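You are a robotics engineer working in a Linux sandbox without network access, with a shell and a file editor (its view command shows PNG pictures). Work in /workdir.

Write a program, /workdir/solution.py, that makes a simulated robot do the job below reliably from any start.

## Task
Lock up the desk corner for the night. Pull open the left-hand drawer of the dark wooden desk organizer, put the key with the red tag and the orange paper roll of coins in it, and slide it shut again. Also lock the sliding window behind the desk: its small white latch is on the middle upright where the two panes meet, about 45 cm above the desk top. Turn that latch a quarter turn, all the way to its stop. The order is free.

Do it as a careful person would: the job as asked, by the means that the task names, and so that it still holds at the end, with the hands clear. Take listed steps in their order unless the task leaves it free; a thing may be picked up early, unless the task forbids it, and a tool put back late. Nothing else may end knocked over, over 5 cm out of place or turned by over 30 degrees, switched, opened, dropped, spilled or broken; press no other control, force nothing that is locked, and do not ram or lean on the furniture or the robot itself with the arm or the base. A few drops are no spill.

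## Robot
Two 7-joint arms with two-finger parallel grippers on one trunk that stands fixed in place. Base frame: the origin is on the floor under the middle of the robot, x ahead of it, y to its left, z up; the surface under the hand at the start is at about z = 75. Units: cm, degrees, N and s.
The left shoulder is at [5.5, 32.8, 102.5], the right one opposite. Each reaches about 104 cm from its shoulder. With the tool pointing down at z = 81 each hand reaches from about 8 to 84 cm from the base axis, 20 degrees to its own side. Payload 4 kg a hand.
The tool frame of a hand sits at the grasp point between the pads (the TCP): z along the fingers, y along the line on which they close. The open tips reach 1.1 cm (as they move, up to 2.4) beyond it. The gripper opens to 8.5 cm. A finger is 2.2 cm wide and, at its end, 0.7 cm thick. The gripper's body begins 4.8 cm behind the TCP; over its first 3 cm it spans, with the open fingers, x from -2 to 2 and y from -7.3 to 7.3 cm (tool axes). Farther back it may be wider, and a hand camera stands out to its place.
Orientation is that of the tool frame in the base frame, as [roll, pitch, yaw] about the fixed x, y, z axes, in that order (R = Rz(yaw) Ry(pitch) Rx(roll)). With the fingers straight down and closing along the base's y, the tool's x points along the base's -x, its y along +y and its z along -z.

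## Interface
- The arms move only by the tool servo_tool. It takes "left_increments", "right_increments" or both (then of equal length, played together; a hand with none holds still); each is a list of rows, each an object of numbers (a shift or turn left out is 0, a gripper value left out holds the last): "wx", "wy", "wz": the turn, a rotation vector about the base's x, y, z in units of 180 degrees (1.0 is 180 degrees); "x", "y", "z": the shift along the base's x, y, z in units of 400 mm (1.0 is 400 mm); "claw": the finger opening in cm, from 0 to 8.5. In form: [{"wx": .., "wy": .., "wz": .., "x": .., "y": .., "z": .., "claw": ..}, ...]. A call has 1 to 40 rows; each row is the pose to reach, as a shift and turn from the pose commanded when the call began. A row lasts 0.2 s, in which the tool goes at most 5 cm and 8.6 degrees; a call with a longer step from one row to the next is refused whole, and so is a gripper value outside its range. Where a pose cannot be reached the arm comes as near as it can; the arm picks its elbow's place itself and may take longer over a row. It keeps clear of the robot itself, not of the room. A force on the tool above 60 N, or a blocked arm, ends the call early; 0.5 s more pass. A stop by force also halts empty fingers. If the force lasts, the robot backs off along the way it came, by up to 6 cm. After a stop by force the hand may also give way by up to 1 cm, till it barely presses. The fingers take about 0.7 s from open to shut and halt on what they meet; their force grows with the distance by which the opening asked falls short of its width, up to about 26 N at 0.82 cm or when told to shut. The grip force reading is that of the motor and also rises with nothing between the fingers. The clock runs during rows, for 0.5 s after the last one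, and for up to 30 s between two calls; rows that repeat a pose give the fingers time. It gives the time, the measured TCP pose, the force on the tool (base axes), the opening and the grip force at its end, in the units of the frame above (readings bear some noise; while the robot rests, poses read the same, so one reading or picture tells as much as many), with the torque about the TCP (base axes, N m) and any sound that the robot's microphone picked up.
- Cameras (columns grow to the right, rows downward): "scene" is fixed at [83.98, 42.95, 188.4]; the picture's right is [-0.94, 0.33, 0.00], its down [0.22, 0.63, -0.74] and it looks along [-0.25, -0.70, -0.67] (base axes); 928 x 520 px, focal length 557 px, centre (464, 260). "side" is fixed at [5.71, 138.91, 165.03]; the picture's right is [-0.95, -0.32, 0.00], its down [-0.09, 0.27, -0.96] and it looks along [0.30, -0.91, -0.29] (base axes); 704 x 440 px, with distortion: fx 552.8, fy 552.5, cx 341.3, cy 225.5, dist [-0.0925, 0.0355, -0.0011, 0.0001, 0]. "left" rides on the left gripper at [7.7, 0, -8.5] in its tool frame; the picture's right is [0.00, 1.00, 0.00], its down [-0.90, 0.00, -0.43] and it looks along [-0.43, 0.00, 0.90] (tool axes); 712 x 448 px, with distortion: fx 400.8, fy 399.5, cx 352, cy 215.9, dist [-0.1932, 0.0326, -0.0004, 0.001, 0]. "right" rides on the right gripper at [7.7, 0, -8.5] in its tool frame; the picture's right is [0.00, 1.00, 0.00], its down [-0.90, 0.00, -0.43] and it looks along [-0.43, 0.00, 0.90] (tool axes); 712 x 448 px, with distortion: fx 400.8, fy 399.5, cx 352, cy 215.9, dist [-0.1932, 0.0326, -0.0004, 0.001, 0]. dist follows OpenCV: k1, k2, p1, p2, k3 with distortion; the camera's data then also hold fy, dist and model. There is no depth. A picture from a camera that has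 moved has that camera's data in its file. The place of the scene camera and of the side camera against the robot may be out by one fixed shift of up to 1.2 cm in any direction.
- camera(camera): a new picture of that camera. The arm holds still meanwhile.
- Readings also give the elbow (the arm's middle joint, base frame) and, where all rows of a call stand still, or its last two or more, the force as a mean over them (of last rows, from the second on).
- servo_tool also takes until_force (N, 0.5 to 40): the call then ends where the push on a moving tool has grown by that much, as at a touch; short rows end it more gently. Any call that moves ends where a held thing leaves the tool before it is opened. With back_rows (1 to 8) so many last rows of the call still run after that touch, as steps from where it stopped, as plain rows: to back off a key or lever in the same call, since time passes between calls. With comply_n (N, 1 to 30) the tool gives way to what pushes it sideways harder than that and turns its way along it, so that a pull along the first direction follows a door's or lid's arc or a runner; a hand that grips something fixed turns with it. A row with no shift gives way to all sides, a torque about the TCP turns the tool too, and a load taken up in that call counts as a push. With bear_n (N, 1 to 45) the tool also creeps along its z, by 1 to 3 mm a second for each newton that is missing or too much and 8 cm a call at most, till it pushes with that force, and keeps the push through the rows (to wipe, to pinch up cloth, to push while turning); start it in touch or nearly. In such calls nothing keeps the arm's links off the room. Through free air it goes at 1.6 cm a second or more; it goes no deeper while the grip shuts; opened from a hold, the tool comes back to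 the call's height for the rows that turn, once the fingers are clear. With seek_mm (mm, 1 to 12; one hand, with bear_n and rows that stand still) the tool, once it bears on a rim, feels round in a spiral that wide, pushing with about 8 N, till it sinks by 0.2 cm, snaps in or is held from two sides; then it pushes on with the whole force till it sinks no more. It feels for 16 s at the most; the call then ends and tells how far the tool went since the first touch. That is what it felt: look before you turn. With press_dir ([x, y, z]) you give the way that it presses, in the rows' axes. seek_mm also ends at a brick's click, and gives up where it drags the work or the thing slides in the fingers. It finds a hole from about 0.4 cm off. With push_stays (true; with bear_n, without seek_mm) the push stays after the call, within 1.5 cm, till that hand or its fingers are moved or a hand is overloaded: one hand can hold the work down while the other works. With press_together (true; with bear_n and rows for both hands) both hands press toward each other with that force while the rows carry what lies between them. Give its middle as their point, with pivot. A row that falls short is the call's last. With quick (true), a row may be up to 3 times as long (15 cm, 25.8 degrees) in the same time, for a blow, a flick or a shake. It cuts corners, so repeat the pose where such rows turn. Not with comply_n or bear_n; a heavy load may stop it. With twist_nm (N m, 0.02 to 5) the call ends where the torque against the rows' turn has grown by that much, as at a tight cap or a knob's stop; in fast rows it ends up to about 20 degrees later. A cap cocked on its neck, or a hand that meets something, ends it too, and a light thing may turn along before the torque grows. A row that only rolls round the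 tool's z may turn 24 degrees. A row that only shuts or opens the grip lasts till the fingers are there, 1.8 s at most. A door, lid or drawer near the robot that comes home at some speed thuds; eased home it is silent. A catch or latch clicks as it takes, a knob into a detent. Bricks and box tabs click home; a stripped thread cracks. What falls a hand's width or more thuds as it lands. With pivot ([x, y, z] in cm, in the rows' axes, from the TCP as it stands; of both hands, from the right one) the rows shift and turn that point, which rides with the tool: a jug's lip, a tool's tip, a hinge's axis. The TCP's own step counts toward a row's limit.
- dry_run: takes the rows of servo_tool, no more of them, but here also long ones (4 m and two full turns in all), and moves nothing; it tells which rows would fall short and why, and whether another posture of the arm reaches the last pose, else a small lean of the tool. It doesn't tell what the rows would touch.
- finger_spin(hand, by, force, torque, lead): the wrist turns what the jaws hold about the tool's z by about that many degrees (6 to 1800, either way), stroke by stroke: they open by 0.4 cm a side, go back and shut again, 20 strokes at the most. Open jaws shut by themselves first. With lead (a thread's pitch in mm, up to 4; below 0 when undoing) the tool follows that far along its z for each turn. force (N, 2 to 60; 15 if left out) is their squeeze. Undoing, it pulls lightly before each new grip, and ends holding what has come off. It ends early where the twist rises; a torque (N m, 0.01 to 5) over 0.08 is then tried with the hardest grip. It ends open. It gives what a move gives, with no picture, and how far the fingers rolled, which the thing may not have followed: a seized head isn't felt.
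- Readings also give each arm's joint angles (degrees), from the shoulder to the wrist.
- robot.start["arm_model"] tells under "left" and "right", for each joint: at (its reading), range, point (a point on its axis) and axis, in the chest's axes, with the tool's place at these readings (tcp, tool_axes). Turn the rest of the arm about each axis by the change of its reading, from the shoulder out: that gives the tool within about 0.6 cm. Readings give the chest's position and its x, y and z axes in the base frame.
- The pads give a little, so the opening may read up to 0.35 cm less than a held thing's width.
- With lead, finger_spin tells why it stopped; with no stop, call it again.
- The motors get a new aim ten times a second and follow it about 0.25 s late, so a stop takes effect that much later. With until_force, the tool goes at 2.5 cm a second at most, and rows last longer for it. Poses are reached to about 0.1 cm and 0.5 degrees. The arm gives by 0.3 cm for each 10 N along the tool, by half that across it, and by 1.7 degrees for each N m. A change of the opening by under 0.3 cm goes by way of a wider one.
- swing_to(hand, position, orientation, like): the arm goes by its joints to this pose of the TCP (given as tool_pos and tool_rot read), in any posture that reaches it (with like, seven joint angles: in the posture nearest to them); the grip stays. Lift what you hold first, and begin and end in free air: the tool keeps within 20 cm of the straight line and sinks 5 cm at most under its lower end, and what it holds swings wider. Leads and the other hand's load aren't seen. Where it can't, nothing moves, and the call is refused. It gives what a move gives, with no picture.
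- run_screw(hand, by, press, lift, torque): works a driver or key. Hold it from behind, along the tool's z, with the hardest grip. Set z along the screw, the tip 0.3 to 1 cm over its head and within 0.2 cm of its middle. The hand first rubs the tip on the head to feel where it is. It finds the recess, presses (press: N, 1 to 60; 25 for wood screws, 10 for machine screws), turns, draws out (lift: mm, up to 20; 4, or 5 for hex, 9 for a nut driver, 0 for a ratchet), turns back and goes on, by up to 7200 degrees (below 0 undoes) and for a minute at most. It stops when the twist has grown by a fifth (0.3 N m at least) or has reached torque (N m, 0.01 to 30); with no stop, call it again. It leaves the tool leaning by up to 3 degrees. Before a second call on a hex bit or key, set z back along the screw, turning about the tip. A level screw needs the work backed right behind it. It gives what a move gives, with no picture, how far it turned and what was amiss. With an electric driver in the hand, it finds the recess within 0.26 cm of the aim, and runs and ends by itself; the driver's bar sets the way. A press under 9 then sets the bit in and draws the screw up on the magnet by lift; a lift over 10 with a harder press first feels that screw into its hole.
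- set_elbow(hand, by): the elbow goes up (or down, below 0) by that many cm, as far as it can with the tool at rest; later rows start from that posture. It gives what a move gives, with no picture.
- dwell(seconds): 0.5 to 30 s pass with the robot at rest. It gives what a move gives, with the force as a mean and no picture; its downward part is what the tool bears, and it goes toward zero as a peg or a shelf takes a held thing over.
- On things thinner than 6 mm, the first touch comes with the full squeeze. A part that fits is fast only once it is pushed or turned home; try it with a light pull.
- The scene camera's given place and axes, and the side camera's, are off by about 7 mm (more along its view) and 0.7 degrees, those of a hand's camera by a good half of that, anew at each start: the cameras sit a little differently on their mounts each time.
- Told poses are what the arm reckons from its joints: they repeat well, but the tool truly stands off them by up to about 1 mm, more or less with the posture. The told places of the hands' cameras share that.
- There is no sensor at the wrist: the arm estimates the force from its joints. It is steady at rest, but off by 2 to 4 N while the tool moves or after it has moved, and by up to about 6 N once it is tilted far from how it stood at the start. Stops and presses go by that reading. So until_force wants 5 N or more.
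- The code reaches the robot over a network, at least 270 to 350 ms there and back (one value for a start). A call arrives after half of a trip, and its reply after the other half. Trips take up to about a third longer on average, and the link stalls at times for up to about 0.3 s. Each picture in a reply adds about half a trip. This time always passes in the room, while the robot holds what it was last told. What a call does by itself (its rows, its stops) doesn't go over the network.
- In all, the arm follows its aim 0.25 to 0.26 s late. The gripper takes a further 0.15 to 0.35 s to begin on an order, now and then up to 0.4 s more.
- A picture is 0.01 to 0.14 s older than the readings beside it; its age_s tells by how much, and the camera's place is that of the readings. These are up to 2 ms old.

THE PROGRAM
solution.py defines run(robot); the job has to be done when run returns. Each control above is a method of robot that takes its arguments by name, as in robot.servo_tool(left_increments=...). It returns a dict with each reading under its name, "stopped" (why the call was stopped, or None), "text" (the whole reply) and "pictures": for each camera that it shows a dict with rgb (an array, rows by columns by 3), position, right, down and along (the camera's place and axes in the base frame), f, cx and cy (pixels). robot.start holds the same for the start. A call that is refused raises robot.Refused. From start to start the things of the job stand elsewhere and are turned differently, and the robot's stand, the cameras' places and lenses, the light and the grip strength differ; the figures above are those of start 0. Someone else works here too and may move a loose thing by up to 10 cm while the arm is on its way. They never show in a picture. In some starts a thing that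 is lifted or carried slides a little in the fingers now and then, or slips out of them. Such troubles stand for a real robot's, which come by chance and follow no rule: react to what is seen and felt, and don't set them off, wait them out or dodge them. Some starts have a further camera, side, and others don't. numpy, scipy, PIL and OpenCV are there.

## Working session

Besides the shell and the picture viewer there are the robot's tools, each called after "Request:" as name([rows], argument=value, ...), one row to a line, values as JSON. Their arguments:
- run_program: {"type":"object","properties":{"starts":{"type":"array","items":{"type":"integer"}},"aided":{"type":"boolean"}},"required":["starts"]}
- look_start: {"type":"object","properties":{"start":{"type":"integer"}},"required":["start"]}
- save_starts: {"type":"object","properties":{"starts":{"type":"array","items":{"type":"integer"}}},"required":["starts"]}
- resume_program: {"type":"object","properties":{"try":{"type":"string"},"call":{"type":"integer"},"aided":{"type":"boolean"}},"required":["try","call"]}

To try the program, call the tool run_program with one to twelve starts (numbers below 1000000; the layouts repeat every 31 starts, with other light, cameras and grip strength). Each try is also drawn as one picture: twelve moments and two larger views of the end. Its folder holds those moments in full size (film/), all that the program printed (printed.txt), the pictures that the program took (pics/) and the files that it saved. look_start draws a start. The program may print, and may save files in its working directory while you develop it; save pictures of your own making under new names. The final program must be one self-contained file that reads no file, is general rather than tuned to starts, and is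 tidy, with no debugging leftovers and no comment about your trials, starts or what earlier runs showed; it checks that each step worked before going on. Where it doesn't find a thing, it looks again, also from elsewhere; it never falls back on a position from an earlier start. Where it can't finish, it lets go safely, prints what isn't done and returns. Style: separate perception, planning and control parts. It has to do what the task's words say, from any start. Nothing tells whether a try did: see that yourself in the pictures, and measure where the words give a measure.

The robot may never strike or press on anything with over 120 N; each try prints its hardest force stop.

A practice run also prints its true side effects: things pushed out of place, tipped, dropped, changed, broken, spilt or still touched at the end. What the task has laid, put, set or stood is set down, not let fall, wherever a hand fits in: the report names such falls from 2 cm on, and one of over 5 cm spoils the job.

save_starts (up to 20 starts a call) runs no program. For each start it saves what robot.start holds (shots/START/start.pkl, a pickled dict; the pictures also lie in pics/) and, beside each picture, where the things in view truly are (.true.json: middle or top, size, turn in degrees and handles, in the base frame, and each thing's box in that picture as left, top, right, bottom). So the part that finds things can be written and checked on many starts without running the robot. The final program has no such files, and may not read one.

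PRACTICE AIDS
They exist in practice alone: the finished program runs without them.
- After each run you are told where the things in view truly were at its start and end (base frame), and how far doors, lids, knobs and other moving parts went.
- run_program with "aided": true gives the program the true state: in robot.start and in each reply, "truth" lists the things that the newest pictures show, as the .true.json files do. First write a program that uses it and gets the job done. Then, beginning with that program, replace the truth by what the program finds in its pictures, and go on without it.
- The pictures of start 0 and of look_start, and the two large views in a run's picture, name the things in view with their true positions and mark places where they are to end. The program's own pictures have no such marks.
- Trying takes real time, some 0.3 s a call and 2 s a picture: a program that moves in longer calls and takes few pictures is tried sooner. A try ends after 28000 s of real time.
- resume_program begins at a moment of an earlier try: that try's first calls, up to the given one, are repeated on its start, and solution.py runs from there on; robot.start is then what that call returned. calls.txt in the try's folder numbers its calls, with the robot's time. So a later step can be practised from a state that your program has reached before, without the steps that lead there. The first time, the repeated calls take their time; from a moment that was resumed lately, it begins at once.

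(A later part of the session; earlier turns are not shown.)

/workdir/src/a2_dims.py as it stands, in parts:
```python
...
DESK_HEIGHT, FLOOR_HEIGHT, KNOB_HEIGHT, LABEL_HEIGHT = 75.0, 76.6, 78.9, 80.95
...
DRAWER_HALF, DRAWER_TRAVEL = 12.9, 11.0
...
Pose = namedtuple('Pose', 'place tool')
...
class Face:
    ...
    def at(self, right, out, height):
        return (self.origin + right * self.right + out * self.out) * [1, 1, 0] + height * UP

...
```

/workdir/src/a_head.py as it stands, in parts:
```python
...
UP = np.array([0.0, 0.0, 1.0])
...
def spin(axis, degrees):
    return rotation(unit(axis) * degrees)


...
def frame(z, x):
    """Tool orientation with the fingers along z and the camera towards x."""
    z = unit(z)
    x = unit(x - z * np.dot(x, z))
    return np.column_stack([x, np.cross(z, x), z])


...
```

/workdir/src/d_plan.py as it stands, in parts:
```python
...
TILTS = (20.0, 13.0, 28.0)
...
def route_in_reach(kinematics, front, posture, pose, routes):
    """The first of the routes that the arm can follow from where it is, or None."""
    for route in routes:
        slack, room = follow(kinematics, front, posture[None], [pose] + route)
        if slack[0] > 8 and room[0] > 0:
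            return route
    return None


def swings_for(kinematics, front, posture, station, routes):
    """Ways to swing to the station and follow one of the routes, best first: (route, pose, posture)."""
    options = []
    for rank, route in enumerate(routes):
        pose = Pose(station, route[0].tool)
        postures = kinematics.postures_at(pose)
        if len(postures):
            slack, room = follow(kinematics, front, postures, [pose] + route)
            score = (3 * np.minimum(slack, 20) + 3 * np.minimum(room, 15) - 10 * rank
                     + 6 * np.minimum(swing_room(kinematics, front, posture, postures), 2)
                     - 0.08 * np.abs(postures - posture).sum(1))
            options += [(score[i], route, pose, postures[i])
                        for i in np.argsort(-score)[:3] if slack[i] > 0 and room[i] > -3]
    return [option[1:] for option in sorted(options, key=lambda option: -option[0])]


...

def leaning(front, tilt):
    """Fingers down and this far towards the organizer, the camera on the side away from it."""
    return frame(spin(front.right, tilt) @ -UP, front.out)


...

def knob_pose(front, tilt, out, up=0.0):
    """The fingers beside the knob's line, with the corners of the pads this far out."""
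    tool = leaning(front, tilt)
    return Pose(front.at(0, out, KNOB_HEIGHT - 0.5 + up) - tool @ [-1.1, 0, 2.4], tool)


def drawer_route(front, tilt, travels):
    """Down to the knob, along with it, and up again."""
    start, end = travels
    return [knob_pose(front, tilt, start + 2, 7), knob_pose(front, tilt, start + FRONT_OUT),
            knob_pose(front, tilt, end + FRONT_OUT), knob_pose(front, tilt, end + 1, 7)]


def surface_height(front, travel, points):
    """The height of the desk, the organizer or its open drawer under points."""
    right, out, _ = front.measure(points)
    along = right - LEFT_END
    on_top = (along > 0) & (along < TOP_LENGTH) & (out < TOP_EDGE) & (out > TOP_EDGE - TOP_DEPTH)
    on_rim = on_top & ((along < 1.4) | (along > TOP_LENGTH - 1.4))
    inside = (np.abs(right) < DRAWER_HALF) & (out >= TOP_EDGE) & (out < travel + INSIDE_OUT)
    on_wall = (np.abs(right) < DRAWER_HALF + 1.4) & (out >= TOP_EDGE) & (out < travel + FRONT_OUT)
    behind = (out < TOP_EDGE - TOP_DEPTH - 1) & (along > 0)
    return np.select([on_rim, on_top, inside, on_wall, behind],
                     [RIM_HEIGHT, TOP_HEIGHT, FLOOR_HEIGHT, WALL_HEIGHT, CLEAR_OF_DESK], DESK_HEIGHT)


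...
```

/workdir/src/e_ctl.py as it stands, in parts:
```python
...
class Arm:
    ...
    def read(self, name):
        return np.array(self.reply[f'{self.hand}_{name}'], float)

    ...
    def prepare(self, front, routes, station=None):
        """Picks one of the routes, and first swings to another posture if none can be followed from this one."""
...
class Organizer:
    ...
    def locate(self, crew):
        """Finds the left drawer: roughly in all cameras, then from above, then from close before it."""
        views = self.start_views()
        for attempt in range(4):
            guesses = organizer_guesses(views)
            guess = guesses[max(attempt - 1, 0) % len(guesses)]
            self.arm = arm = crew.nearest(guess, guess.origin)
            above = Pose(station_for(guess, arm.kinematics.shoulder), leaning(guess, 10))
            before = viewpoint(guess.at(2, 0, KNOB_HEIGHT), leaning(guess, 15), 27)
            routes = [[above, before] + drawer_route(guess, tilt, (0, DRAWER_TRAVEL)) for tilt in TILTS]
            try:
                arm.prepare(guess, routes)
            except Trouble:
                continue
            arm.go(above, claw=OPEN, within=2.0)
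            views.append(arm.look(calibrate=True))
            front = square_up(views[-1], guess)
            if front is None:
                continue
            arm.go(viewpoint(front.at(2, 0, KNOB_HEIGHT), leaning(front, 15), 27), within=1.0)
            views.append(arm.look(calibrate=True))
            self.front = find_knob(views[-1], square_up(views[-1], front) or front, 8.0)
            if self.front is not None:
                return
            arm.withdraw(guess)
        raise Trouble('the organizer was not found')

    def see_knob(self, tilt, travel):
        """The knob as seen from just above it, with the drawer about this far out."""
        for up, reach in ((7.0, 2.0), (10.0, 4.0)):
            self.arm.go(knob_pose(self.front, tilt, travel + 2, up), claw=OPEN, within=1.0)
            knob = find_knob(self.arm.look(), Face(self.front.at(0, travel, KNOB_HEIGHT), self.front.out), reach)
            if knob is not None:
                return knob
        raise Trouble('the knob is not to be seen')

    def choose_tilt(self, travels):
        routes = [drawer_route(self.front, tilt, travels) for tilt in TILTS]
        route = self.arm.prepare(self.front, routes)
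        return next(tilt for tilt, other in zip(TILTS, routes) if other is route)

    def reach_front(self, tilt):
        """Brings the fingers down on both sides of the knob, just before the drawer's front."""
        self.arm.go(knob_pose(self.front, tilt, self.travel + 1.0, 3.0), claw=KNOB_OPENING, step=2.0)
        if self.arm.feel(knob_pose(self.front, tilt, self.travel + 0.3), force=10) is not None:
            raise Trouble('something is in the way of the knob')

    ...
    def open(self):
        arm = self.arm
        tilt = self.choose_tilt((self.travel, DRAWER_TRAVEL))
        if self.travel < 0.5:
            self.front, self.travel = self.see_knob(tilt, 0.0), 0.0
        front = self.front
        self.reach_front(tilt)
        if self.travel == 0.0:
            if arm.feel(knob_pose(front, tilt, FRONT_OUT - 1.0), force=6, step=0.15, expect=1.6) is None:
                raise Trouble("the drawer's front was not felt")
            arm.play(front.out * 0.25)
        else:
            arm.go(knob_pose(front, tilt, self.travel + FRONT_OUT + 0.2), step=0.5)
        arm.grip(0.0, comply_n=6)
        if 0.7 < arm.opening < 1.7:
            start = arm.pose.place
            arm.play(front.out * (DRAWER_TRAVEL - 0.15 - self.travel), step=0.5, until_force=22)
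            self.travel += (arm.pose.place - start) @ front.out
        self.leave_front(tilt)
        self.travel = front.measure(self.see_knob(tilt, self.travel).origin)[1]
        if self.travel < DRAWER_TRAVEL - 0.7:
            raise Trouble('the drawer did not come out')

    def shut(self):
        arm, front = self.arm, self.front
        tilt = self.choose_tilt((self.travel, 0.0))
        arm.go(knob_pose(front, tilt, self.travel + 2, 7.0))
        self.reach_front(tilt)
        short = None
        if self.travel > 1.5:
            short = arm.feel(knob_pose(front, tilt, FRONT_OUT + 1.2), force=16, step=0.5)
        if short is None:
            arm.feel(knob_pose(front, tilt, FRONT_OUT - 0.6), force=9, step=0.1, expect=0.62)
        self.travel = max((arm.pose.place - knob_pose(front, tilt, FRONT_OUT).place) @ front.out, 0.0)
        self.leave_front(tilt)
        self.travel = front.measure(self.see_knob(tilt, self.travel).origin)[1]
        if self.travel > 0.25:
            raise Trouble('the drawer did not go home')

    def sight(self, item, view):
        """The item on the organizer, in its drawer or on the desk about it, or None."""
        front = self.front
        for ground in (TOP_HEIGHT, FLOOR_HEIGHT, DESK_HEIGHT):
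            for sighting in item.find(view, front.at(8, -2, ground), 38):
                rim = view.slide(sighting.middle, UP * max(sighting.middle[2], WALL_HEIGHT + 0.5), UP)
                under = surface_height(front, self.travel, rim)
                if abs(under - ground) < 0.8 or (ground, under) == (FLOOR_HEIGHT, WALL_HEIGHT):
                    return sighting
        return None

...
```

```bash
        """Looks for the item from one place after another."""
        for right, out, tilt, distance in ((1, -3, 0, 29), (0, 2, 12, 28), (12, -6, 0, 29), (-10, -5, 5, 29),
                                           (8, 0, 10, 38)):
            pose = viewpoint(self.front.at(right, out, TOP_HEIGHT), leaning(self.front, tilt), distance)
            turned = [Pose(pose.place, spin(UP, angle) @ pose.tool) for angle in (0, 45, -45)]
            try:
                pose, = self.arm.prepare(self.front, [[option] for option in turned])
                self.arm.go(pose, claw=OPEN, within=2.0)
            except Trouble:
                continue
            sighting = self.sight(item, self.arm.look())
            if sighting is not None:
                return sighting
        raise Trouble(f'{item.name} is not to be seen')

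    def in_fingers(self, item):
        """Where the held item's middle is along the fingers' width, or None if it can't be made out."""
        place, tool = self.arm.pose
        under = place - UP * (item.gap + tip_reach(item.width))
        for sighting in item.find(self.arm.look(), under, 7):
            if abs((sighting.middle - place) @ tool[:, 1]) < 0.8:
                return (sighting.middle - place) @ tool[:, 0]
        return None

    def take(self, item, sighting, lift):
        """Grips the item where it lies now, and gives the route on which it goes into the drawer."""
        arm, opening = self.arm, item.width + 1.6
        for _ in range(5):
            routes = stow_routes(item, sighting, self.front, self.travel, lift)
            if not routes:
                raise Trouble(f'the hand does not fit round {item.name}')
            route = arm.prepare(self.front, routes)
            if np.linalg.norm(arm.off(route[0])[0]) < 1.0 and np.linalg.norm(arm.off(route[0])[1]) < 10:
                break
            arm.go(route[0], claw=OPEN, step=2.5)
            sighting = self.sight(item, arm.look())
            if sighting is None or sighting.ground == FLOOR_HEIGHT:
                raise Trouble(f'{item.name} is no longer where it was')
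        grasp = route[1]
        arm.go(Pose(grasp.place + UP * 3.2, grasp.tool), claw=opening, step=1.0, within=0.15)
        down = grasp.place - UP * (item.gap + 0.7)
        short = arm.feel(Pose(down, grasp.tool), force=6, step=0.2, expect=1.0)
        if short is None or short > 1.0:
            raise Trouble(f'the fingers did not come down beside {item.name}')
        arm.play(UP * (item.gap + 0.1 + tip_reach(item.width) - tip_reach(opening)))
        arm.grip(0.0)
        offset = self.in_fingers(item) if abs(arm.opening - item.width) < 0.6 else np.inf
        if offset is not None and abs(offset) > 1.0:
            arm.grip(opening)
            raise Trouble(f'the fingers missed the middle of {item.name}')
        arm.held = item
        return route

    def lay_in(self, item, route):
        arm = self.arm
        arm.go(route[2], step=0.8)
        arm.go(route[3], step=1.5)
        offset = self.in_fingers(item) or 0.0
        route = [Pose(place - offset * tool[:, 0], tool) for place, tool in route[4:]]
        arm.go(route[0], step=1.5, within=0.2)
        for pose in route[1:-1]:
            if arm.feel(pose, force=8) is not None:
                raise Trouble(f'{item.name} caught on the drawer')
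        floor = Pose(route[-1].place - UP * 0.7, route[-1].tool)
        short = arm.feel(floor, force=6, step=0.25, expect=1.4)
        if short is None or short > 3.0:
            raise Trouble(f'{item.name} did not come down on the floor of the drawer')
        arm.held = None
        arm.grip(item.width + 1.2)
        arm.go(Pose(floor.place + UP * 14, floor.tool), step=1.5, within=1.0)

    def stow(self, item, lift):
        """Puts the item in the drawer and sees that it lies there."""
        for _ in range(6):
            sighting = self.search(item)
            if sighting.ground == FLOOR_HEIGHT:
                return
            try:
                self.lay_in(item, self.take(item, sighting, lift))
            except Trouble as trouble:
                print(f'Trying again: {trouble}.')
                self.let_go()
        if self.search(item).ground != FLOOR_HEIGHT:
            raise Trouble(f'{item.name} would not go in')

    def let_go(self):
        """Sets down what the hand holds, and lifts the hand clear."""
        arm = self.arm
        try:
            if arm.held:
                arm.feel(Pose(arm.pose.place - UP * 12, arm.pose.tool), force=6, step=0.3)
                arm.held, opening = None, arm.opening + 1.2
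                arm.grip(opening)
        except Trouble as trouble:
            print(f'While setting it down: {trouble}.')
        arm.held = None
        arm.play(UP * max(TOP_HEIGHT + 9 - arm.pose.place[2], 0.0), step=0.5, until_force=20)


class Window:
    """The work at the window's latch."""

    def __init__(self, crew, front):
        self.front = front
        self.arm = crew.nearest(front, front.at(LEFT_END + TOP_LENGTH / 2, -50, LATCH_HEIGHT))
        self.latch = None

    def overview(self, right, out):
        return Pose(self.front.at(right, out, LATCH_HEIGHT + 5), frame(-self.front.out, UP))

    def locate(self):
        """Finds the upright from two places, then the latch on it from closer by."""
        arm, front = self.arm, self.front
        for middle in (16.0, 30.0, 2.0):
            first, second = self.overview(middle - 8, -24), self.overview(middle + 8, -24)
            ahead = Face(front.at(middle + 8, -60, LATCH_HEIGHT), front.out)
            arm.withdraw(front)
            arm.prepare(front, [[first, second] + latch_route(ahead)], first.place)
            views = []
            for pose in (first, second):
                arm.go(pose, claw=OPEN, within=2.0)
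                views.append(arm.look())
            upright = find_upright(views, Face(front.at(middle, -24, LATCH_HEIGHT), front.out))
            if upright is None:
                continue
            arm.go(Pose(upright.at(0, 22, LATCH_HEIGHT + 3), first.tool), within=1.0)
            view = arm.look()
            upright = centre_on_upright(view, square_to_rail(view, upright))
            self.latch = upright and find_paddle(view, upright, 9.0)
            if self.latch is not None:
                return
        raise Trouble('the open latch was not found')

    def lock(self):
        arm, latch = self.arm, self.latch
        route = latch_route(latch)
        arm.prepare(self.front, [route], latch.at(0, 34, latch.origin[2] + 3))
        arm.go(route[0], claw=OPEN)
        latch = centre_on_upright(arm.look(), latch)
        if latch is None:
            raise Trouble('the upright is not to be seen')
        arm.go(latch_pose(latch, 6.0), claw=KNOB_OPENING, step=2.0, within=0.15)
        self.latch = latch = find_paddle(arm.look(), latch, 1.5)
        if latch is None:
            raise Trouble('the latch is not to be seen')
        arm.go(latch_pose(latch, 4.0), step=1.0, within=0.12)
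        short = arm.feel(latch_pose(latch, -1.5), force=6, step=0.2, expect=2.2)
        if short is None or short > 2.9:
            raise Trouble('the fingers did not get round the latch')
        arm.play(latch.out * 1.1, step=0.6)
        arm.grip(0.0, comply_n=6)
        if not 0.6 < arm.opening < 1.5:
            raise Trouble('the fingers missed the latch')
        stopped = self.turn()
        self.let_go()
        arm.go(route[0], claw=OPEN, within=1.0)
        if not stopped or find_paddle(arm.look(), latch, 1.5) is not None:
            raise Trouble('the latch did not reach its stop')

    def turn(self):
        """Turns the paddle downwards till its stop begins to prise the fingers apart; tells whether it did."""
        arm, out = self.arm, self.latch.out
        width, start = arm.opening, arm.pose.tool
        for angle in [21.0] * 4 + [2.5] * 9:
            arm.play(turn=out * angle, turn_step=3.5, pivot=(0.5 * arm.pose.tool[:, 0]).tolist())
            if arm.opening > width + 0.12:
                return turn_between(start, arm.pose.tool) @ out > 80
        return False

    def let_go(self):
        """Opens the fingers and draws them back from the window."""
        arm = self.arm
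        arm.grip(max(arm.opening, KNOB_OPENING))
        if self.latch is not None:
            arm.play(self.latch.out * max(9.0 - self.latch.measure(arm.pose.place)[1], 0.0), step=1.0)


class Crew:
    """Both arms. One works at a time while the other waits where it began."""

    def __init__(self, robot):
        self.arms = [Arm(robot, hand) for hand in ('right', 'left')]
        self.busy = None

    def nearest(self, front, place):
        arm = min(self.arms, key=lambda arm: np.linalg.norm(arm.kinematics.shoulder - place))
        if self.busy not in (None, arm):
            self.busy.withdraw(front)
            self.busy.swing(*self.busy.home)
        self.busy = arm
        return arm


def attempt(step, recover, times):
    """Runs a step till it works; gives None then, and otherwise what went wrong the last time."""
    problem = None
    for _ in range(times):
        try:
            step()
            return None
        except Trouble as trouble:
            problem = str(trouble)
            print(f'A step failed: {problem}.')
        try:
            recover()
        except Trouble as trouble:
            return f'{problem}, and then {trouble}'
    return problem


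def run(robot):
    crew, organizer, undone = Crew(robot), Organizer(robot), {}

    def done(name, step, recover, times=3):
        problem = attempt(step, recover, times)
        if problem:
            undone[name] = problem
        return not problem

    if done('nothing is done', lambda: organizer.locate(crew), lambda: None, 2):
        if done('the drawer is not opened, and nothing is put in it', organizer.open, organizer.let_go):
            roll_in = done(f'{ROLL.name} is not in the drawer', lambda: organizer.stow(ROLL, 1.8), organizer.let_go, 2)
            done(f'{KEY.name} is not in the drawer', lambda: organizer.stow(KEY, 1.5 if roll_in else 3.2),
                 organizer.let_go, 2)
        if organizer.travel > 0.25:
            done('the drawer is not shut', organizer.shut, organizer.let_go)
        window = Window(crew, organizer.front)
        done('the window is not locked', lambda: (window.locate(), window.lock()), window.let_go)
    for name, problem in undone.items():
        print(f'Not finished: {name} ({problem}).')
    if not undone:
        print('The key and the coins are in the shut drawer, and the window is locked.')
E
cat >> src/d_plan.py <<'E'

def latch_route(latch):
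    """A view from straight before the latch, then round it, onto it, and through its turn."""
    return [Pose(latch.origin + latch.out * 9 - UP * 1.0, frame(-latch.out, UP)), latch_pose(latch, 6.0),
            latch_pose(latch, 0.0), latch_pose(latch, 1.0, 100.0)]

E
sed -i 's/^KNOB_OPENING = 3.0/KNOB_OPENING = 3.0\nTILTS = (20.0, 13.0, 28.0)/' src/d_plan.py
sed -i 's/    return best.x, -best.fun/    return best.x/' src/b_view.py
cat > dev/debug.py <<'E'


# ---- development only ----
import sys as _sys, traceback as _tb
np.set_printoptions(precision=2, suppress=True, linewidth=220)
_run = run
class _Spy:
    def __init__(s, robot):
        s._r = robot; s.start = robot.start; s.Refused = robot.Refused; s.n = 0; s.T = {}
        s.note(robot.start)
    def note(s, reply):
        t = reply.get('truth') or []
        for x in (t['things'] if isinstance(t, dict) else t): s.T[x['name']] = x
    def __getattr__(s, name):
        def call(**kw):
            who = [f.name for f in _tb.extract_stack()[:-1] if f.name not in ('play', '<lambda>', 'attempt', 'done', 'run')][-3:]
            try: r = getattr(s._r, name)(**kw)
            except s.Refused as e:
                print('REFUSED', name, who, e); raise
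            s.n += 1; s.note(r)
            h = kw.get('hand') or kw.get('camera') or ('left' if 'left_increments' in kw else 'right')
            if name == 'camera': print(s.n, 'PIC', h, '/'.join(who)); return r
            p = np.array(r[h + '_tool_pos']); d = _spy.front
            loc = np.array(d.measure(p)) if d else p
            extra = [l for l in r['text'].split('\n') if 'heard' in l or 'out of reach' in l]
            print(s.n, name[:5], '/'.join(who), f"t{r['clock']:.0f}", h[0], loc, 'w', r[h + '_grip_width'], 'F', r[h + '_wrist_force'], 'q', np.round(r[h + '_joint angles']).astype(int), 'ez', round(r[h + '_elbow'][2]), (r['stopped'] or '')[:170].replace('the force on the tool changed by as much as was asked; the commanded pose now lies on the row\'s line, as far along as the tool got', 'TOUCH'), *extra)
            return r
        return call
def _ang(a, b): return round(float(np.degrees(np.arctan2(np.cross(a, b)[2], a @ b))), 2)
def _wrap(name, ref):
    f = globals()[name]
    def g(*a, **k):
        r = f(*a, **k); F = ref()
        print('   ', name, None if r is None else ((np.array(F.measure(r.origin)), _ang(F.out, r.out)) if F else (r.origin, r.out)))
        if name == 'find_knob' and r is not None and _spy.front is None: _spy.front = r
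        return r
    globals()[name] = g
def _dr():
    d = _spy.T.get('stamp drawer'); return d and Face(d['handles'][0], d['axis'])
def _la():
    d = _spy.T.get('window latch'); return d and Face(np.array(d['pivot']) + 1.45 * unit(d['axis']), -np.array(d['axis']))
for _n in ('square_up', 'find_knob'): _wrap(_n, _dr)
for _n in ('find_upright', 'square_to_rail', 'centre_on_upright', 'find_paddle'): _wrap(_n, _la)
_sight, _inf = Organizer.sight, Organizer.in_fingers
def _s(self, item, view):
    r = _sight(self, item, view); t = _spy.T.get('coin roll' if item is ROLL else 'ignition key')
    print('    sight', item.name, r and (np.array(self.front.measure(r.middle)), _ang(self.front.right, r.axis)), '| true', t and (np.array(self.front.measure(np.array(t['centre']))), _ang(self.front.right, heading(t['yaw'] - (90 if item is KEY else 0))), t['tilt']))
    return r
def _i(self, item, *a):
    r = _inf(self, item, *a); t = _spy.T.get('coin roll' if item is ROLL else 'ignition key'); p, R = self.arm.pose
    print('    in_fingers', r, '| true', t and ((np.array(t['centre']) - p) @ R, t['tilt'])); return r
Organizer.sight, Organizer.in_fingers = _s, _i
def run(robot):
    global _spy
    _spy = _Spy(robot); _spy.front = _dr()
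    _run(_spy)
E
cat > build.sh <<'E'
#!/bin/bash
cd /workdir
cat src/a_head.py src/a2_dims.py src/b_view.py src/c_org.py src/d_plan.py src/e_ctl.py > solution.py
[ "$1" = final ] || cat dev/debug.py >> solution.py
python3 -c "import ast;ast.parse(open('solution.py').read())" && wc -l solution.py
E
chmod +x build.sh; ./build.sh
cat > dev/t_plan.py <<'E'
import sys,time; sys.path.insert(0,'.'); sys.path.insert(0,'dev')
from data import *
for f in ('a_head','a2_dims','b_view','c_org','d_plan'): exec(open(f'src/{f}.py').read())
np.set_printoptions(precision=0,suppress=True,linewidth=200)
print(leaning(Face([0,0,0],[1,0,0]),20).round(2)*100, latch_pose(Face([0,0,0],[1,0,0]),0,90).tool*100)
for i in (0,1,2,3,4,37,34,10):
    s=start(i); T=truth(i); d=T['stamp drawer']; F=Face(d['handles'][0],d['axis']); K=Kinematics(s,'right'); q=np.array(s['right_joint angles']); P=Pose(np.array(s['right_tool_pos']),from_angles(s['right_tool_rot']))
    st=station_for(F,K.shoulder); above=Pose(st,leaning(F,10)); before=viewpoint(F.at(2,0,KNOB_HEIGHT),leaning(F,15),27)
    routes=[[above,before]+drawer_route(F,t,(0,11)) for t in TILTS]
    t=time.time(); r=route_in_reach(K,F,q,P,routes); t1=time.time(); S=swings_for(K,F,q,st,routes)
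    print(i,'shoulder',np.array(F.measure(K.shoulder)),'station',np.array(F.measure(st)),q,'direct',r is not None,round(t1-t,1),round(time.time()-t1,1),len(S))
    for route,pose,po in S[:2]: print('    ',[x is route for x in routes].index(True),po,follow(K,F,po[None],[pose]+route),swing_room(K,F,q,po[None]))
E
python3 dev/t_plan.py
```

```text
1232 solution.py
[[  94.    0.  -34.]
 [   0. -100.    0.]
 [ -34.   -0.  -94.]] [[   0.    0. -100.]
 [   0.  100.    0.]
 [ 100.   -0.    0.]]
0 shoulder [ 53.  28. 102.] station [ 14.   8. 114.] [-110.  -22.  -77.   90.  -21.   95. -148.] direct False 0.0 0.2 9
     0 [-113.  -29. -100.   73.  -22.   93.  140.] (array([24.]), array([29.])) [7.]
     0 [-113.  -29.  -99.   73.  -23.   93.  141.] (array([24.]), array([29.])) [7.]
1 shoulder [ 53.  28. 102.] station [ 14.   8. 114.] [-109.  -22.  -77.   90.  -21.   95. -148.] direct False 0.0 0.2 9
     0 [-113.  -29. -100.   73.  -22.   93.  140.] (array([24.]), array([29.])) [7.]
     0 [-113.  -29.  -99.   73.  -23.   93.  141.] (array([24.]), array([29.])) [7.]
2 shoulder [ 58.  28. 102.] station [ 19.   8. 114.] [-109.  -22.  -77.   90.  -21.   95. -148.] direct False 0.0 0.2 9
     0 [-113.  -29. -100.   73.  -22.   93.  140.] (array([24.]), array([28.])) [7.]
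     0 [-113.  -29.  -99.   73.  -23.   93.  141.] (array([24.]), array([28.])) [7.]
3 shoulder [ 23.  28. 102.] station [  4.   8. 114.] [ -98.    5.  -28.   86.    2.   89. -110.] direct False 0.0 0.2 6
     0 [-153.  -42.  -44.   99.  -33.  102. -168.] (array([1.]), array([26.])) [8.]
     0 [-155.  -44.  -43.   99.  -34.  103. -166.] (array([1.]), array([25.])) [8.]
4 shoulder [ 43.  27. 102.] station [  4.   8. 114.] [ 80.  -7.  74.  93.   7.  89. 173.] direct False 0.0 0.2 9
     0 [ 70.  23.  74.  76. -15.  90. 134.] (array([27.]), array([33.])) [7.]
     0 [ 70.  23.  73.  76. -15.  90. 133.] (array([27.]), array([33.])) [7.]
37 shoulder [ 22.  27. 102.] station [  4.   8. 114.] [ 81.  -7.  74.  93.   7.  89. 173.] direct False 0.0 0.3 3
     1 [ 76.  20. 142. 101.  -8.  86. 155.] (array([2.]), array([25.])) [5.]
     1 [ 84.  17. 145. 101.  -5.  85. 150.] (array([2.]), array([24.])) [5.]
34 shoulder [ 23.  28. 102.] station [  4.   8. 114.] [-100.    5.  -30.   86.    3.   89. -110.] direct False 0.0 0.3 6
     0 [-153.  -42.  -44.   99.  -33.  102. -168.] (array([1.]), array([26.])) [8.]
     0 [-154.  -44.  -43.   99.  -34.  103. -166.] (array([1.]), array([25.])) [8.]
10 shoulder [ 43.  27. 102.] station [  4.   8. 114.] [ 80.  -7.  74.  93.   7.  89. 173.] direct False 0.0 0.2 9
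     0 [ 70.  23.  74.  76. -15.  90. 134.] (array([27.]), array([33.])) [7.]
     0 [ 70.  23.  73.  76. -15.  90. 133.] (array([27.]), array([33.])) [7.]
```

```bash
cd /workdir && wc -l src/* && python3 - <<'E'
import re
s=open('src/d_plan.py').read()
s=s.replace("TILTS = (20.0, 13.0, 28.0)\n","")
s=s.replace('''def leaning(front, tilt):
    """Fingers down and this far towards the organizer, the camera on the side away from it."""
    return frame(spin(front.right, tilt) @ -UP, front.out)
''','''def leaning(front, tilt, bank=0.0):
    """Fingers down, tilted towards the organizer and banked to its right; the camera is on the near side."""
    return spin(front.out, bank) @ frame(spin(front.right, tilt) @ -UP, front.out)
''')
a=s.index("def knob_pose"); b=s.index("def surface_height")
s=s[:a]+'''def knob_pose(front, tool, out, up=0.0):
    """The fingers on both sides of the knob's line, with the corners of the pads this far out."""
    return Pose(front.at(0, out, KNOB_HEIGHT - 0.5 + up) - tool @ [-1.1, 0, 2.4], tool)


def drawer_routes(front, start, end):
    """Ways down to the knob, along with it from one travel to another, and up again; best first."""
    tools = [leaning(front, *lean) for lean in ((20, 0), (20, 10), (20, -10), (30, 0), (17, 16), (17, -16))]
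    return [[knob_pose(front, tool, start + 2, 7), knob_pose(front, tool, start + 0.3),
             knob_pose(front, tool, end + 0.3), knob_pose(front, tool, end + 2, 7)] for tool in tools]


'''+s[b:]
s=s.replace("slack[0] > 8 and","slack[0] > 6 and").replace("- 10 * rank","- 5 * rank")
open('src/d_plan.py','w').write(s)
s=open('src/e_ctl.py').read()
s=s.replace("[[above, before] + drawer_route(guess, tilt, (0, DRAWER_TRAVEL)) for tilt in TILTS]","[[above, before] + route for route in drawer_routes(guess, 0.0, DRAWER_TRAVEL)]")
a=s.index("    def choose_tilt"); b=s.index("    def reach_front")
s=s[:a]+s[b:]
s=s.replace("tilt = self.choose_tilt((self.travel, DRAWER_TRAVEL))","tool = arm.prepare(self.front, drawer_routes(self.front, self.travel, DRAWER_TRAVEL))[0].tool")
s=s.replace("tilt = self.choose_tilt((self.travel, 0.0))","tool = arm.prepare(front, drawer_routes(front, self.travel, 0.0))[0].tool")
a=s.index("    def see_knob"); b=s.index("    def sight")
s=s[:a]+s[a:b].replace("tilt","tool")+s[b:]
open('src/e_ctl.py','w').write(s)
E
sed -i 's/routes=\[\[above,before\]+drawer_route(F,t,(0,11)) for t in TILTS\]/routes=[[above,before]+r for r in drawer_routes(F,0,11)]/' dev/t_plan.py; python3 dev/t_plan.py; ./build.sh
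```

```text
   32 src/a2_dims.py
   76 src/a_head.py
  122 src/b_view.py
  238 src/c_org.py
  229 src/d_plan.py
  479 src/e_ctl.py
 1176 total
[[  94.    0.  -34.]
 [   0. -100.    0.]
 [ -34.    0.  -94.]] [[   0.    0. -100.]
 [   0.  100.    0.]
 [ 100.   -0.    0.]]
0 shoulder [ 53.  28. 102.] station [ 14.   8. 114.] [-110.  -22.  -77.   90.  -21.   95. -148.] direct False 0.1 0.5 18
     0 [-113.  -29. -100.   73.  -22.   93.  140.] (array([24.]), array([29.])) [7.]
     0 [-113.  -29.  -99.   73.  -23.   93.  141.] (array([24.]), array([29.])) [7.]
1 shoulder [ 53.  28. 102.] station [ 14.   8. 114.] [-109.  -22.  -77.   90.  -21.   95. -148.] direct False 0.1 0.6 18
     0 [-113.  -29. -100.   73.  -22.   93.  140.] (array([24.]), array([29.])) [7.]
     0 [-113.  -29.  -99.   73.  -23.   93.  141.] (array([24.]), array([29.])) [7.]
2 shoulder [ 58.  28. 102.] station [ 19.   8. 114.] [-109.  -22.  -77.   90.  -21.   95. -148.] direct False 0.1 0.6 18
     0 [-113.  -29. -100.   73.  -22.   93.  140.] (array([24.]), array([28.])) [7.]
     0 [-113.  -29.  -99.   73.  -23.   93.  141.] (array([24.]), array([28.])) [7.]
3 shoulder [ 23.  28. 102.] station [  4.   8. 114.] [ -98.    5.  -28.   86.    2.   89. -110.] direct False 0.1 0.6 9
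     1 [-80. -12. -30.  99.   1.  84. 138.] (array([10.]), array([23.])) [7.]
     1 [-97. -15. -40.  99.  -4.  85. 145.] (array([10.]), array([22.])) [7.]
4 shoulder [ 43.  27. 102.] station [  4.   8. 114.] [ 80.  -7.  74.  93.   7.  89. 173.] direct False 0.1 0.5 18
     0 [ 70.  23.  74.  76. -15.  90. 134.] (array([27.]), array([33.])) [7.]
     0 [ 70.  23.  73.  76. -15.  90. 133.] (array([27.]), array([33.])) [7.]
37 shoulder [ 22.  27. 102.] station [  4.   8. 114.] [ 81.  -7.  74.  93.   7.  89. 173.] direct False 0.1 0.5 6
     1 [ 85.  17. 146. 101.  -4.  85. 150.] (array([7.]), array([22.])) [5.]
     1 [ 76.  20. 142. 101.  -8.  86. 155.] (array([7.]), array([36.])) [5.]
34 shoulder [ 23.  28. 102.] station [  4.   8. 114.] [-100.    5.  -30.   86.    3.   89. -110.] direct False 0.1 0.6 9
     1 [-80. -12. -30.  99.   1.  84. 138.] (array([10.]), array([23.])) [7.]
     1 [-97. -15. -40.  99.  -4.  85. 145.] (array([10.]), array([22.])) [7.]
10 shoulder [ 43.  27. 102.] station [  4.   8. 114.] [ 80.  -7.  74.  93.   7.  89. 173.] direct False 0.1 0.5 18
     0 [ 70.  23.  74.  76. -15.  90. 134.] (array([27.]), array([33.])) [7.]
     0 [ 70.  23.  73.  76. -15.  90. 133.] (array([27.]), array([33.])) [7.]
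1225 solution.py
```

Request:
run_program(starts=[1], aided=true)

```text
start 1: the program crashed; ended at 45 s after 17 calls; force stops 0; side effects: none; picture: runs/009_start1/film.png
truly, at the start (base frame, cm): stamp drawer middle [67.5, -21.1, 78.2], slid to 0.0 (shut 0.0, open 11.0); ignition key middle [75.0, -15.5, 84.4], turned -45.0 degrees; coin roll middle [57.0, -28.1, 85.2], turned -52.0 degrees; window latch middle [86.4, -77.6, 121.9], turned to 90.0 degrees (shut 0.0, open 90.0); glasses case lid middle [48.1, -37.8, 87.0], turned to -0.0 degrees (shut 0.0, open 100.0); glasses case middle [48.1, -37.8, 85.0], turned -133.0 degrees; knitted hat middle [53.8, -54.0, 87.6]; clip drawer middle [45.7, -41.8, 78.2], slid to 0.0 (shut 0.0, open 11.0); desk organizer middle [58.8, -33.8, 79.8], turned -137.0 degrees; pencil middle [39.6, -64.4, 85.3], turned -128.0 degrees; pen middle [37.0, -66.3, 84.9], turned -152.0 degrees; pen middle [38.1, -67.3, 85.0], turned -91.0 degrees; pencil cup middle [38.4, -65.5, 82.9], turned -135.0 degrees
truly, at the end (base frame, cm): stamp drawer middle [60.0, -13.2, 78.2], slid to 10.91 (shut 0.0, open 11.0); ignition key middle [75.0, -15.5, 84.4], turned -45.0 degrees; stamp drawer top [62.0, -15.3, 76.6], turned -136.0 degrees; coin roll middle [56.6, -28.4, 85.2], turned -52.0 degrees; window latch middle [86.4, -77.6, 121.9], turned to 90.0 degrees (shut 0.0, open 90.0); stamp booklet middle [59.9, -17.7, 76.6], its own corners [[54.9, -16.4, 76.6], [61.5, -22.6, 76.6], [64.9, -18.9, 76.6], [58.4, -12.8, 76.6]], 100% lying open; stamp booklet middle [64.5, -13.4, 76.6], its own corners [[59.6, -11.9, 76.6], [65.9, -18.3, 76.6], [69.5, -14.8, 76.6], [63.1, -8.4, 76.6]], 100% lying open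; stamp booklet middle [55.4, -22.0, 76.6], its own corners [[50.3, -21.0, 76.6], [57.1, -26.9, 76.6], [60.4, -23.1, 76.6], [53.6, -17.2, 76.6]], 100% lying open; stamp booklet middle [69.1, -9.0, 76.6], its own corners [[64.2, -7.4, 76.6], [70.3, -14.0, 76.6], [74.0, -10.6, 76.6], [67.8, -4.0, 76.6]], 100% lying open; desk organizer middle [58.8, -33.8, 79.8], turned -136.0 degrees; glasses case lid middle [48.1, -37.8, 87.0], turned to -0.0 degrees (shut 0.0, open 100.0); glasses case middle [48.1, -37.8, 85.0], turned -133.0 degrees; clip drawer middle [45.7, -41.8, 78.2], slid to 0.0 (shut 0.0, open 11.0)
truly, parts that move: stamp drawer slides from 0 (shut) to 110 (open) mm: 0 at the start, 0 to 109.1 on the way, 109.1 at the end; window latch turns from 0 (shut) to 90 (open) degrees: 90 at the start, 90 to 90 on the way, 90 at the end; glasses case lid turns from 0 (shut) to 100 (open) degrees: -0 at the start, -0 to -0 on the way, -0 at the end; clip drawer slides from 0 (shut) to 110 (open) mm: 0 at the start, 0 to 0 on the way, 0 at the end; writing board slides from 0 (shut) to 300 (open) mm: 0 at the start, 0 to 0 on the way, 0 at the end
 [-122  -61 -116   82  -42   56  140] ez 123 
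9 servo open/reach_front/feel t28 r [ 0.17  2.18 80.28] w 3.05 F [1.3, -1.7, -0.8] q [-124  -63 -118   83  -44   53  141] ez 121 
10 servo <module>/open/feel t32 r [ 0.17  0.81 80.31] w 3.05 F [-0.2, -1.7, 0.5] q [-125  -63 -118   82  -44   53  142] ez 121 stopped in row 14 (right hand): TOUCH
11 servo _run_code/<module>/open t33 r [ 0.11  1.02 80.34] w 3.05 F [0.8, -0.2, 0.1] q [-125  -63 -118   82  -44   53  142] ez 121 
12 servo <module>/open/grip t34 r [ 0.12  1.02 80.32] w 1.2 F [0.4, -0.1, -1.1] q [-125  -63 -118   82  -44   53  142] ez 121 
13 servo _run_code/<module>/open t40 r [ 0.13 11.89 80.32] w 1.2 F [3.5, 0.9, 0.0] q [-111  -62 -116   87  -44   54  132] ez 121 
14 servo open/leave_front/grip t41 r [ 0.24 11.86 80.31] w 2.97 F [2.4, -0.1, -0.1] q [-111  -62 -116   88  -44   54  133] ez 121 
15 servo open/leave_front/go t43 r [ 0.25 13.5  83.27] w 2.97 F [1.9, -1.1, -0.8] q [-109  -60 -114   86  -41   57  130] ez 123 
16 servo open/see_knob/go t44 r [ 0.27 14.73 87.28] w 8.51 F [0.8, -2.2, -0.1] q [-107  -57 -111   84  -38   62  128] ez 125 
17 PIC right open/see_knob/look
Traceback (most recent call last):
  File "solution.py", line 1225, in run
    _run(_spy)
    ~~~~^^^^^^
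  File "solution.py", line 1158, in run
    if done('the drawer is not opened, and nothing is put in it', organizer.open, organizer.let_go):
       ~~~~^^^^^^^^^^^^^^^^^^^^^^^^^^^^^^^^^^^^^^^^^^^^^^^^^^^^^^^^^^^^^^^^^^^^^^^^^^^^^^^^^^^^^^^^
  File "solution.py", line 1152, in done
    problem = attempt(step, recover, times)
  File "solution.py", line 1136, in attempt
    step()
    ~~~~^^
  File "solution.py", line 906, in open
    self.travel = front.measure(self.see_knob(tool, self.travel).origin)[1]
                                ~~~~~~~~~~~~~^^^^^^^^^^^^^^^^^^^
  File "solution.py", line 872, in see_knob
    knob = find_knob(self.arm.look(), Face(self.front.at(0, travel, KNOB_HEIGHT), self.front.out), reach)
  File "solution.py", line 1202, in g
    r = f(*a, **k); F = ref()
                        ~~~^^
  File "solution.py", line 1208, in _dr
    d = _spy.T.get('stamp drawer'); return d and Face(d['handles'][0], d['axis'])
                                                      ~^^^^^^^^^^^
KeyError: 'handles'
```

```bash
cd /workdir && sed -i "s/else t): s.T\[x\['name'\]\] = x/else t):\n            if 'centre' in x: s.T[x['name']] = x/; s/'attempt', 'done', 'run')/'attempt', 'done', 'run', '<module>', '_run_code', '_run_module_as_main', '_i', '_s')/" dev/debug.py && ./build.sh && cat runs/009_start1/printed.txt | head -20
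```

```text
1226 solution.py
1 swing locate/prepare/swing t17 r [ 13.51   8.33 114.01] w 8.51 F [1.5, -0.6, 1.3] q [-113  -28 -101   73  -22   92  140] ez 139 
2 servo <module>/locate/go t18 r [ 13.49   8.32 114.02] w 8.51 F [0.2, -0.4, 0.8] q [-113  -28 -101   72  -22   93  140] ez 139 
3 PIC right <module>/locate/look
    square_up (array([ 0.37, -0.16, 78.9 ]), 0.11)
4 servo <module>/locate/go t21 r [ 2.37  7.65 93.1 ] w 8.51 F [-0.1, -1.3, 0.7] q [-118  -50 -112   81  -36   68  137] ez 129 
5 PIC right <module>/locate/look
    square_up (array([ 0.37, -0.31, 78.9 ]), 0.36)
    find_knob (array([ 0.16,  0.07, 78.9 ]), 0.36)
6 servo open/see_knob/go t24 r [ 0.1   3.94 87.27] w 8.51 F [0.7, -0.4, 0.7] q [-120  -58 -113   81  -40   60  139] ez 125 
7 PIC right open/see_knob/look
    find_knob (array([ 0.16,  0.01, 78.9 ]), 0.36)
8 servo open/reach_front/go t26 r [ 0.22  2.92 83.28] w 3.05 F [1.5, -1.4, -1.2] q [-122  -61 -116   82  -42   56  140] ez 123 
9 servo open/reach_front/feel t28 r [ 0.17  2.18 80.28] w 3.05 F [1.3, -1.7, -0.8] q [-124  -63 -118   83  -44   53  141] ez 121 
10 servo <module>/open/feel t32 r [ 0.17  0.81 80.31] w 3.05 F [-0.2, -1.7, 0.5] q [-125  -63 -118   82  -44   53  142] ez 121 stopped in row 14 (right hand): TOUCH
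11 servo _run_code/<module>/open t33 r [ 0.11  1.02 80.34] w 3.05 F [0.8, -0.2, 0.1] q [-125  -63 -118   82  -44   53  142] ez 121 
12 servo <module>/open/grip t34 r [ 0.12  1.02 80.32] w 1.2 F [0.4, -0.1, -1.1] q [-125  -63 -118   82  -44   53  142] ez 121 
13 servo _run_code/<module>/open t40 r [ 0.13 11.89 80.32] w 1.2 F [3.5, 0.9, 0.0] q [-111  -62 -116   87  -44   54  132] ez 121 
14 servo open/leave_front/grip t41 r [ 0.24 11.86 80.31] w 2.97 F [2.4, -0.1, -0.1] q [-111  -62 -116   88  -44   54  133] ez 121 
15 servo open/leave_front/go t43 r [ 0.25 13.5  83.27] w 2.97 F [1.9, -1.1, -0.8] q [-109  -60 -114   86  -41   57  130] ez 123 
16 servo open/see_knob/go t44 r [ 0.27 14.73 87.28] w 8.51 F [0.8, -2.2, -0.1] q [-107  -57 -111   84  -38   62  128] ez 125 
```

Request:
run_program(starts=[1], aided=true)

```text
start 1: the program ran to its end; ended at 248 s after 132 calls; force stops 0; side effects: none; picture: runs/010_start1/film.png
truly, at the start (base frame, cm): stamp drawer middle [67.5, -21.1, 78.2], slid to 0.0 (shut 0.0, open 11.0); ignition key middle [75.0, -15.5, 84.4], turned -45.0 degrees; coin roll middle [57.0, -28.1, 85.2], turned -52.0 degrees; window latch middle [86.4, -77.6, 121.9], turned to 90.0 degrees (shut 0.0, open 90.0); glasses case lid middle [48.1, -37.8, 87.0], turned to -0.0 degrees (shut 0.0, open 100.0); glasses case middle [48.1, -37.8, 85.0], turned -133.0 degrees; knitted hat middle [53.8, -54.0, 87.6]; clip drawer middle [45.7, -41.8, 78.2], slid to 0.0 (shut 0.0, open 11.0); desk organizer middle [58.8, -33.8, 79.8], turned -137.0 degrees; pencil middle [39.6, -64.4, 85.3], turned -128.0 degrees; pen middle [37.0, -66.3, 84.9], turned -152.0 degrees; pen middle [38.1, -67.3, 85.0], turned -91.0 degrees;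 pencil cup middle [38.4, -65.5, 82.9], turned -135.0 degrees
truly, at the end (base frame, cm): stamp drawer middle [67.5, -21.1, 78.2], slid to -0.0 (shut 0.0, open 11.0); ignition key middle [75.0, -15.5, 84.4], turned -45.0 degrees; coin roll middle [64.6, -24.7, 77.8], turned -46.0 degrees; window latch middle [85.6, -78.4, 121.0], turned to -0.0 degrees (shut 0.0, open 90.0); berry box rear flap middle [94.5, -46.7, 107.6], turned to -0.0 degrees (shut -88.0, open 175.0); floppy disk middle [61.6, -76.8, 91.4], turned -141.0 degrees; tall carton wall-side flap middle [50.7, -76.6, 101.0], turned to 2.0 degrees (shut -88.0, open 175.0); sliding window middle [105.9, -61.0, 143.9], slid to 0.0 (shut 0.0, open 45.0); tied cable bundle middle [83.6, -43.5, 98.9], turned -83.0 degrees; diskette stand middle [61.7, -76.9, 89.5], turned -141.0 degrees; tall carton rear flap middle [50.6, -87.4, 101.0], turned to 3.0 degrees (shut -88.0, open 175.0); mint tin middle [71.4, -84.9, 83.7], turned -135.0 degrees; berry box middle [87.7, -39.6, 97.8], turned -136.0 degrees; card box middle [62.8, -77.6, 80.5], turned -135.0 degrees
truly, parts that move: stamp drawer slides from 0 (shut) to 110 (open) mm: 0 at the start, 0 to 108.9 on the way, -0 at the end; window latch turns from 0 (shut) to 90 (open) degrees: 90 at the start, -0 to 90 on the way, -0 at the end; glasses case lid turns from 0 (shut) to 100 (open) degrees: -0 at the start, -0 to -0 on the way, -0 at the end; clip drawer slides from 0 (shut) to 110 (open) mm: 0 at the start, 0 to 0 on the way, 0 at the end; writing board slides from 0 (shut) to 300 (open) mm: 0 at the start, 0 to 0 on the way, 0 at the end; berry box wall-side flap turns from -88 (shut) to 175 (open) degrees: 22 at the start, 22 to 22 on the way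, 22 at the end; berry box rear flap turns from -88 (shut) to 175 (open) degrees: -0 at the start, -0 to -0 on the way, -0 at the end; sliding window slides from 0 (shut) to 450 (open) mm: 0 at the start, 0 to 0 on the way, 0 at the end
  ]), 0.25)
    find_paddle (array([  0.07,  -0.08, 121.94]), 0.25)
112 servo lock/go t214 r [ 26.57 -52.61 120.89] w 8.48 F [5.2, -1.4, -2.1] q [  7  47  50  78 -34 -19  -2] ez 131 
113 PIC right lock/look
    centre_on_upright (array([  0.1 ,  -0.08, 121.94]), 0.25)
114 servo lock/go t218 r [ 25.96 -53.2  121.88] w 2.97 F [4.2, -2.4, -2.4] q [-10  40  18  75 -49 -28 -57] ez 134 
115 PIC right lock/look
    find_paddle (array([  0.1 ,  -0.08, 122.  ]), 0.25)
116 servo lock/go t220 r [ 25.88 -55.28 121.95] w 2.97 F [3.7, -0.9, -3.9] q [-11  43  19  70 -51 -26 -55] ez 133 
117 servo lock/feel t226 r [ 25.81 -58.91 122.01] w 2.97 F [1.0, -1.1, -2.6] q [-12  48  21  60 -58 -21 -49] ez 131 stopped in row 22 (right hand): TOUCH
118 servo lock t227 r [ 25.74 -57.85 122.06] w 2.97 F [4.7, -2.3, -3.2] q [-12  46  20  63 -55 -22 -52] ez 131 
119 servo lock/grip t228 r [ 25.72 -57.88 121.94] w 1.01 F [2.6, -1.6, -3.5] q [-11  47  21  63 -57 -23 -50] ez 131 
120 servo lock/turn t230 r [ 25.74 -57.87 121.78] w 1.01 F [5.2, -3.3, -2.0] q [ -8  48  28  64 -55 -21 -36] ez 131 
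121 servo lock/turn t232 r [ 25.87 -57.9  121.66] w 1.01 F [4.1, -3.0, -2.0] q [ -5  49  35  64 -51 -18 -24] ez 130 
122 servo lock/turn t234 r [ 25.97 -57.87 121.59] w 1.01 F [4.7, -2.3, -1.1] q [ -2  50  42  65 -46 -16 -14] ez 129 
123 servo lock/turn t236 r [ 26.15 -57.87 121.56] w 1.01 F [3.5, -3.0, -1.3] q [  0  52  48  65 -38 -13  -4] ez 128 
124 servo lock/turn t237 r [ 26.16 -57.87 121.56] w 1.01 F [5.9, -2.1, -1.3] q [  0  52  48  65 -37 -13  -3] ez 128 
125 servo lock/turn t238 r [ 26.18 -57.87 121.56] w 1.01 F [4.5, -2.7, -2.3] q [  0  52  49  65 -37 -13  -2] ez 128  heard: click
126 servo lock/turn t239 r [ 26.19 -57.87 121.56] w 1.01 F [4.6, -3.1, -1.1] q [  0  52  50  65 -36 -13  -2] ez 128 
127 servo lock/turn t240 r [ 26.19 -57.87 121.57] w 1.09 F [5.9, -4.2, -1.7] q [  0  52  50  66 -35 -13  -1] ez 128 
128 servo lock/turn t242 r [ 26.21 -57.87 121.57] w 1.2 F [6.8, -0.8, -2.4] q [  0  52  50  66 -33 -13   0] ez 128 
129 servo lock/let_go/grip t244 r [ 26.3  -57.91 121.57] w 2.97 F [4.4, -2.3, -2.7] q [  0  52  50  66 -32 -13   1] ez 128 
130 servo lock/let_go t246 r [ 26.51 -52.62 121.59] w 2.97 F [2.5, -2.5, -3.9] q [  6  46  49  78 -30 -20   1] ez 131 
131 servo lock/go t247 r [ 26.33 -52.57 120.93] w 8.48 F [2.8, -2.8, -2.4] q [  7  46  50  78 -34 -18  -1] ez 131 
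132 PIC right lock/look
    find_paddle None
Not finished: the key is not in the drawer (the key would not go in).
```

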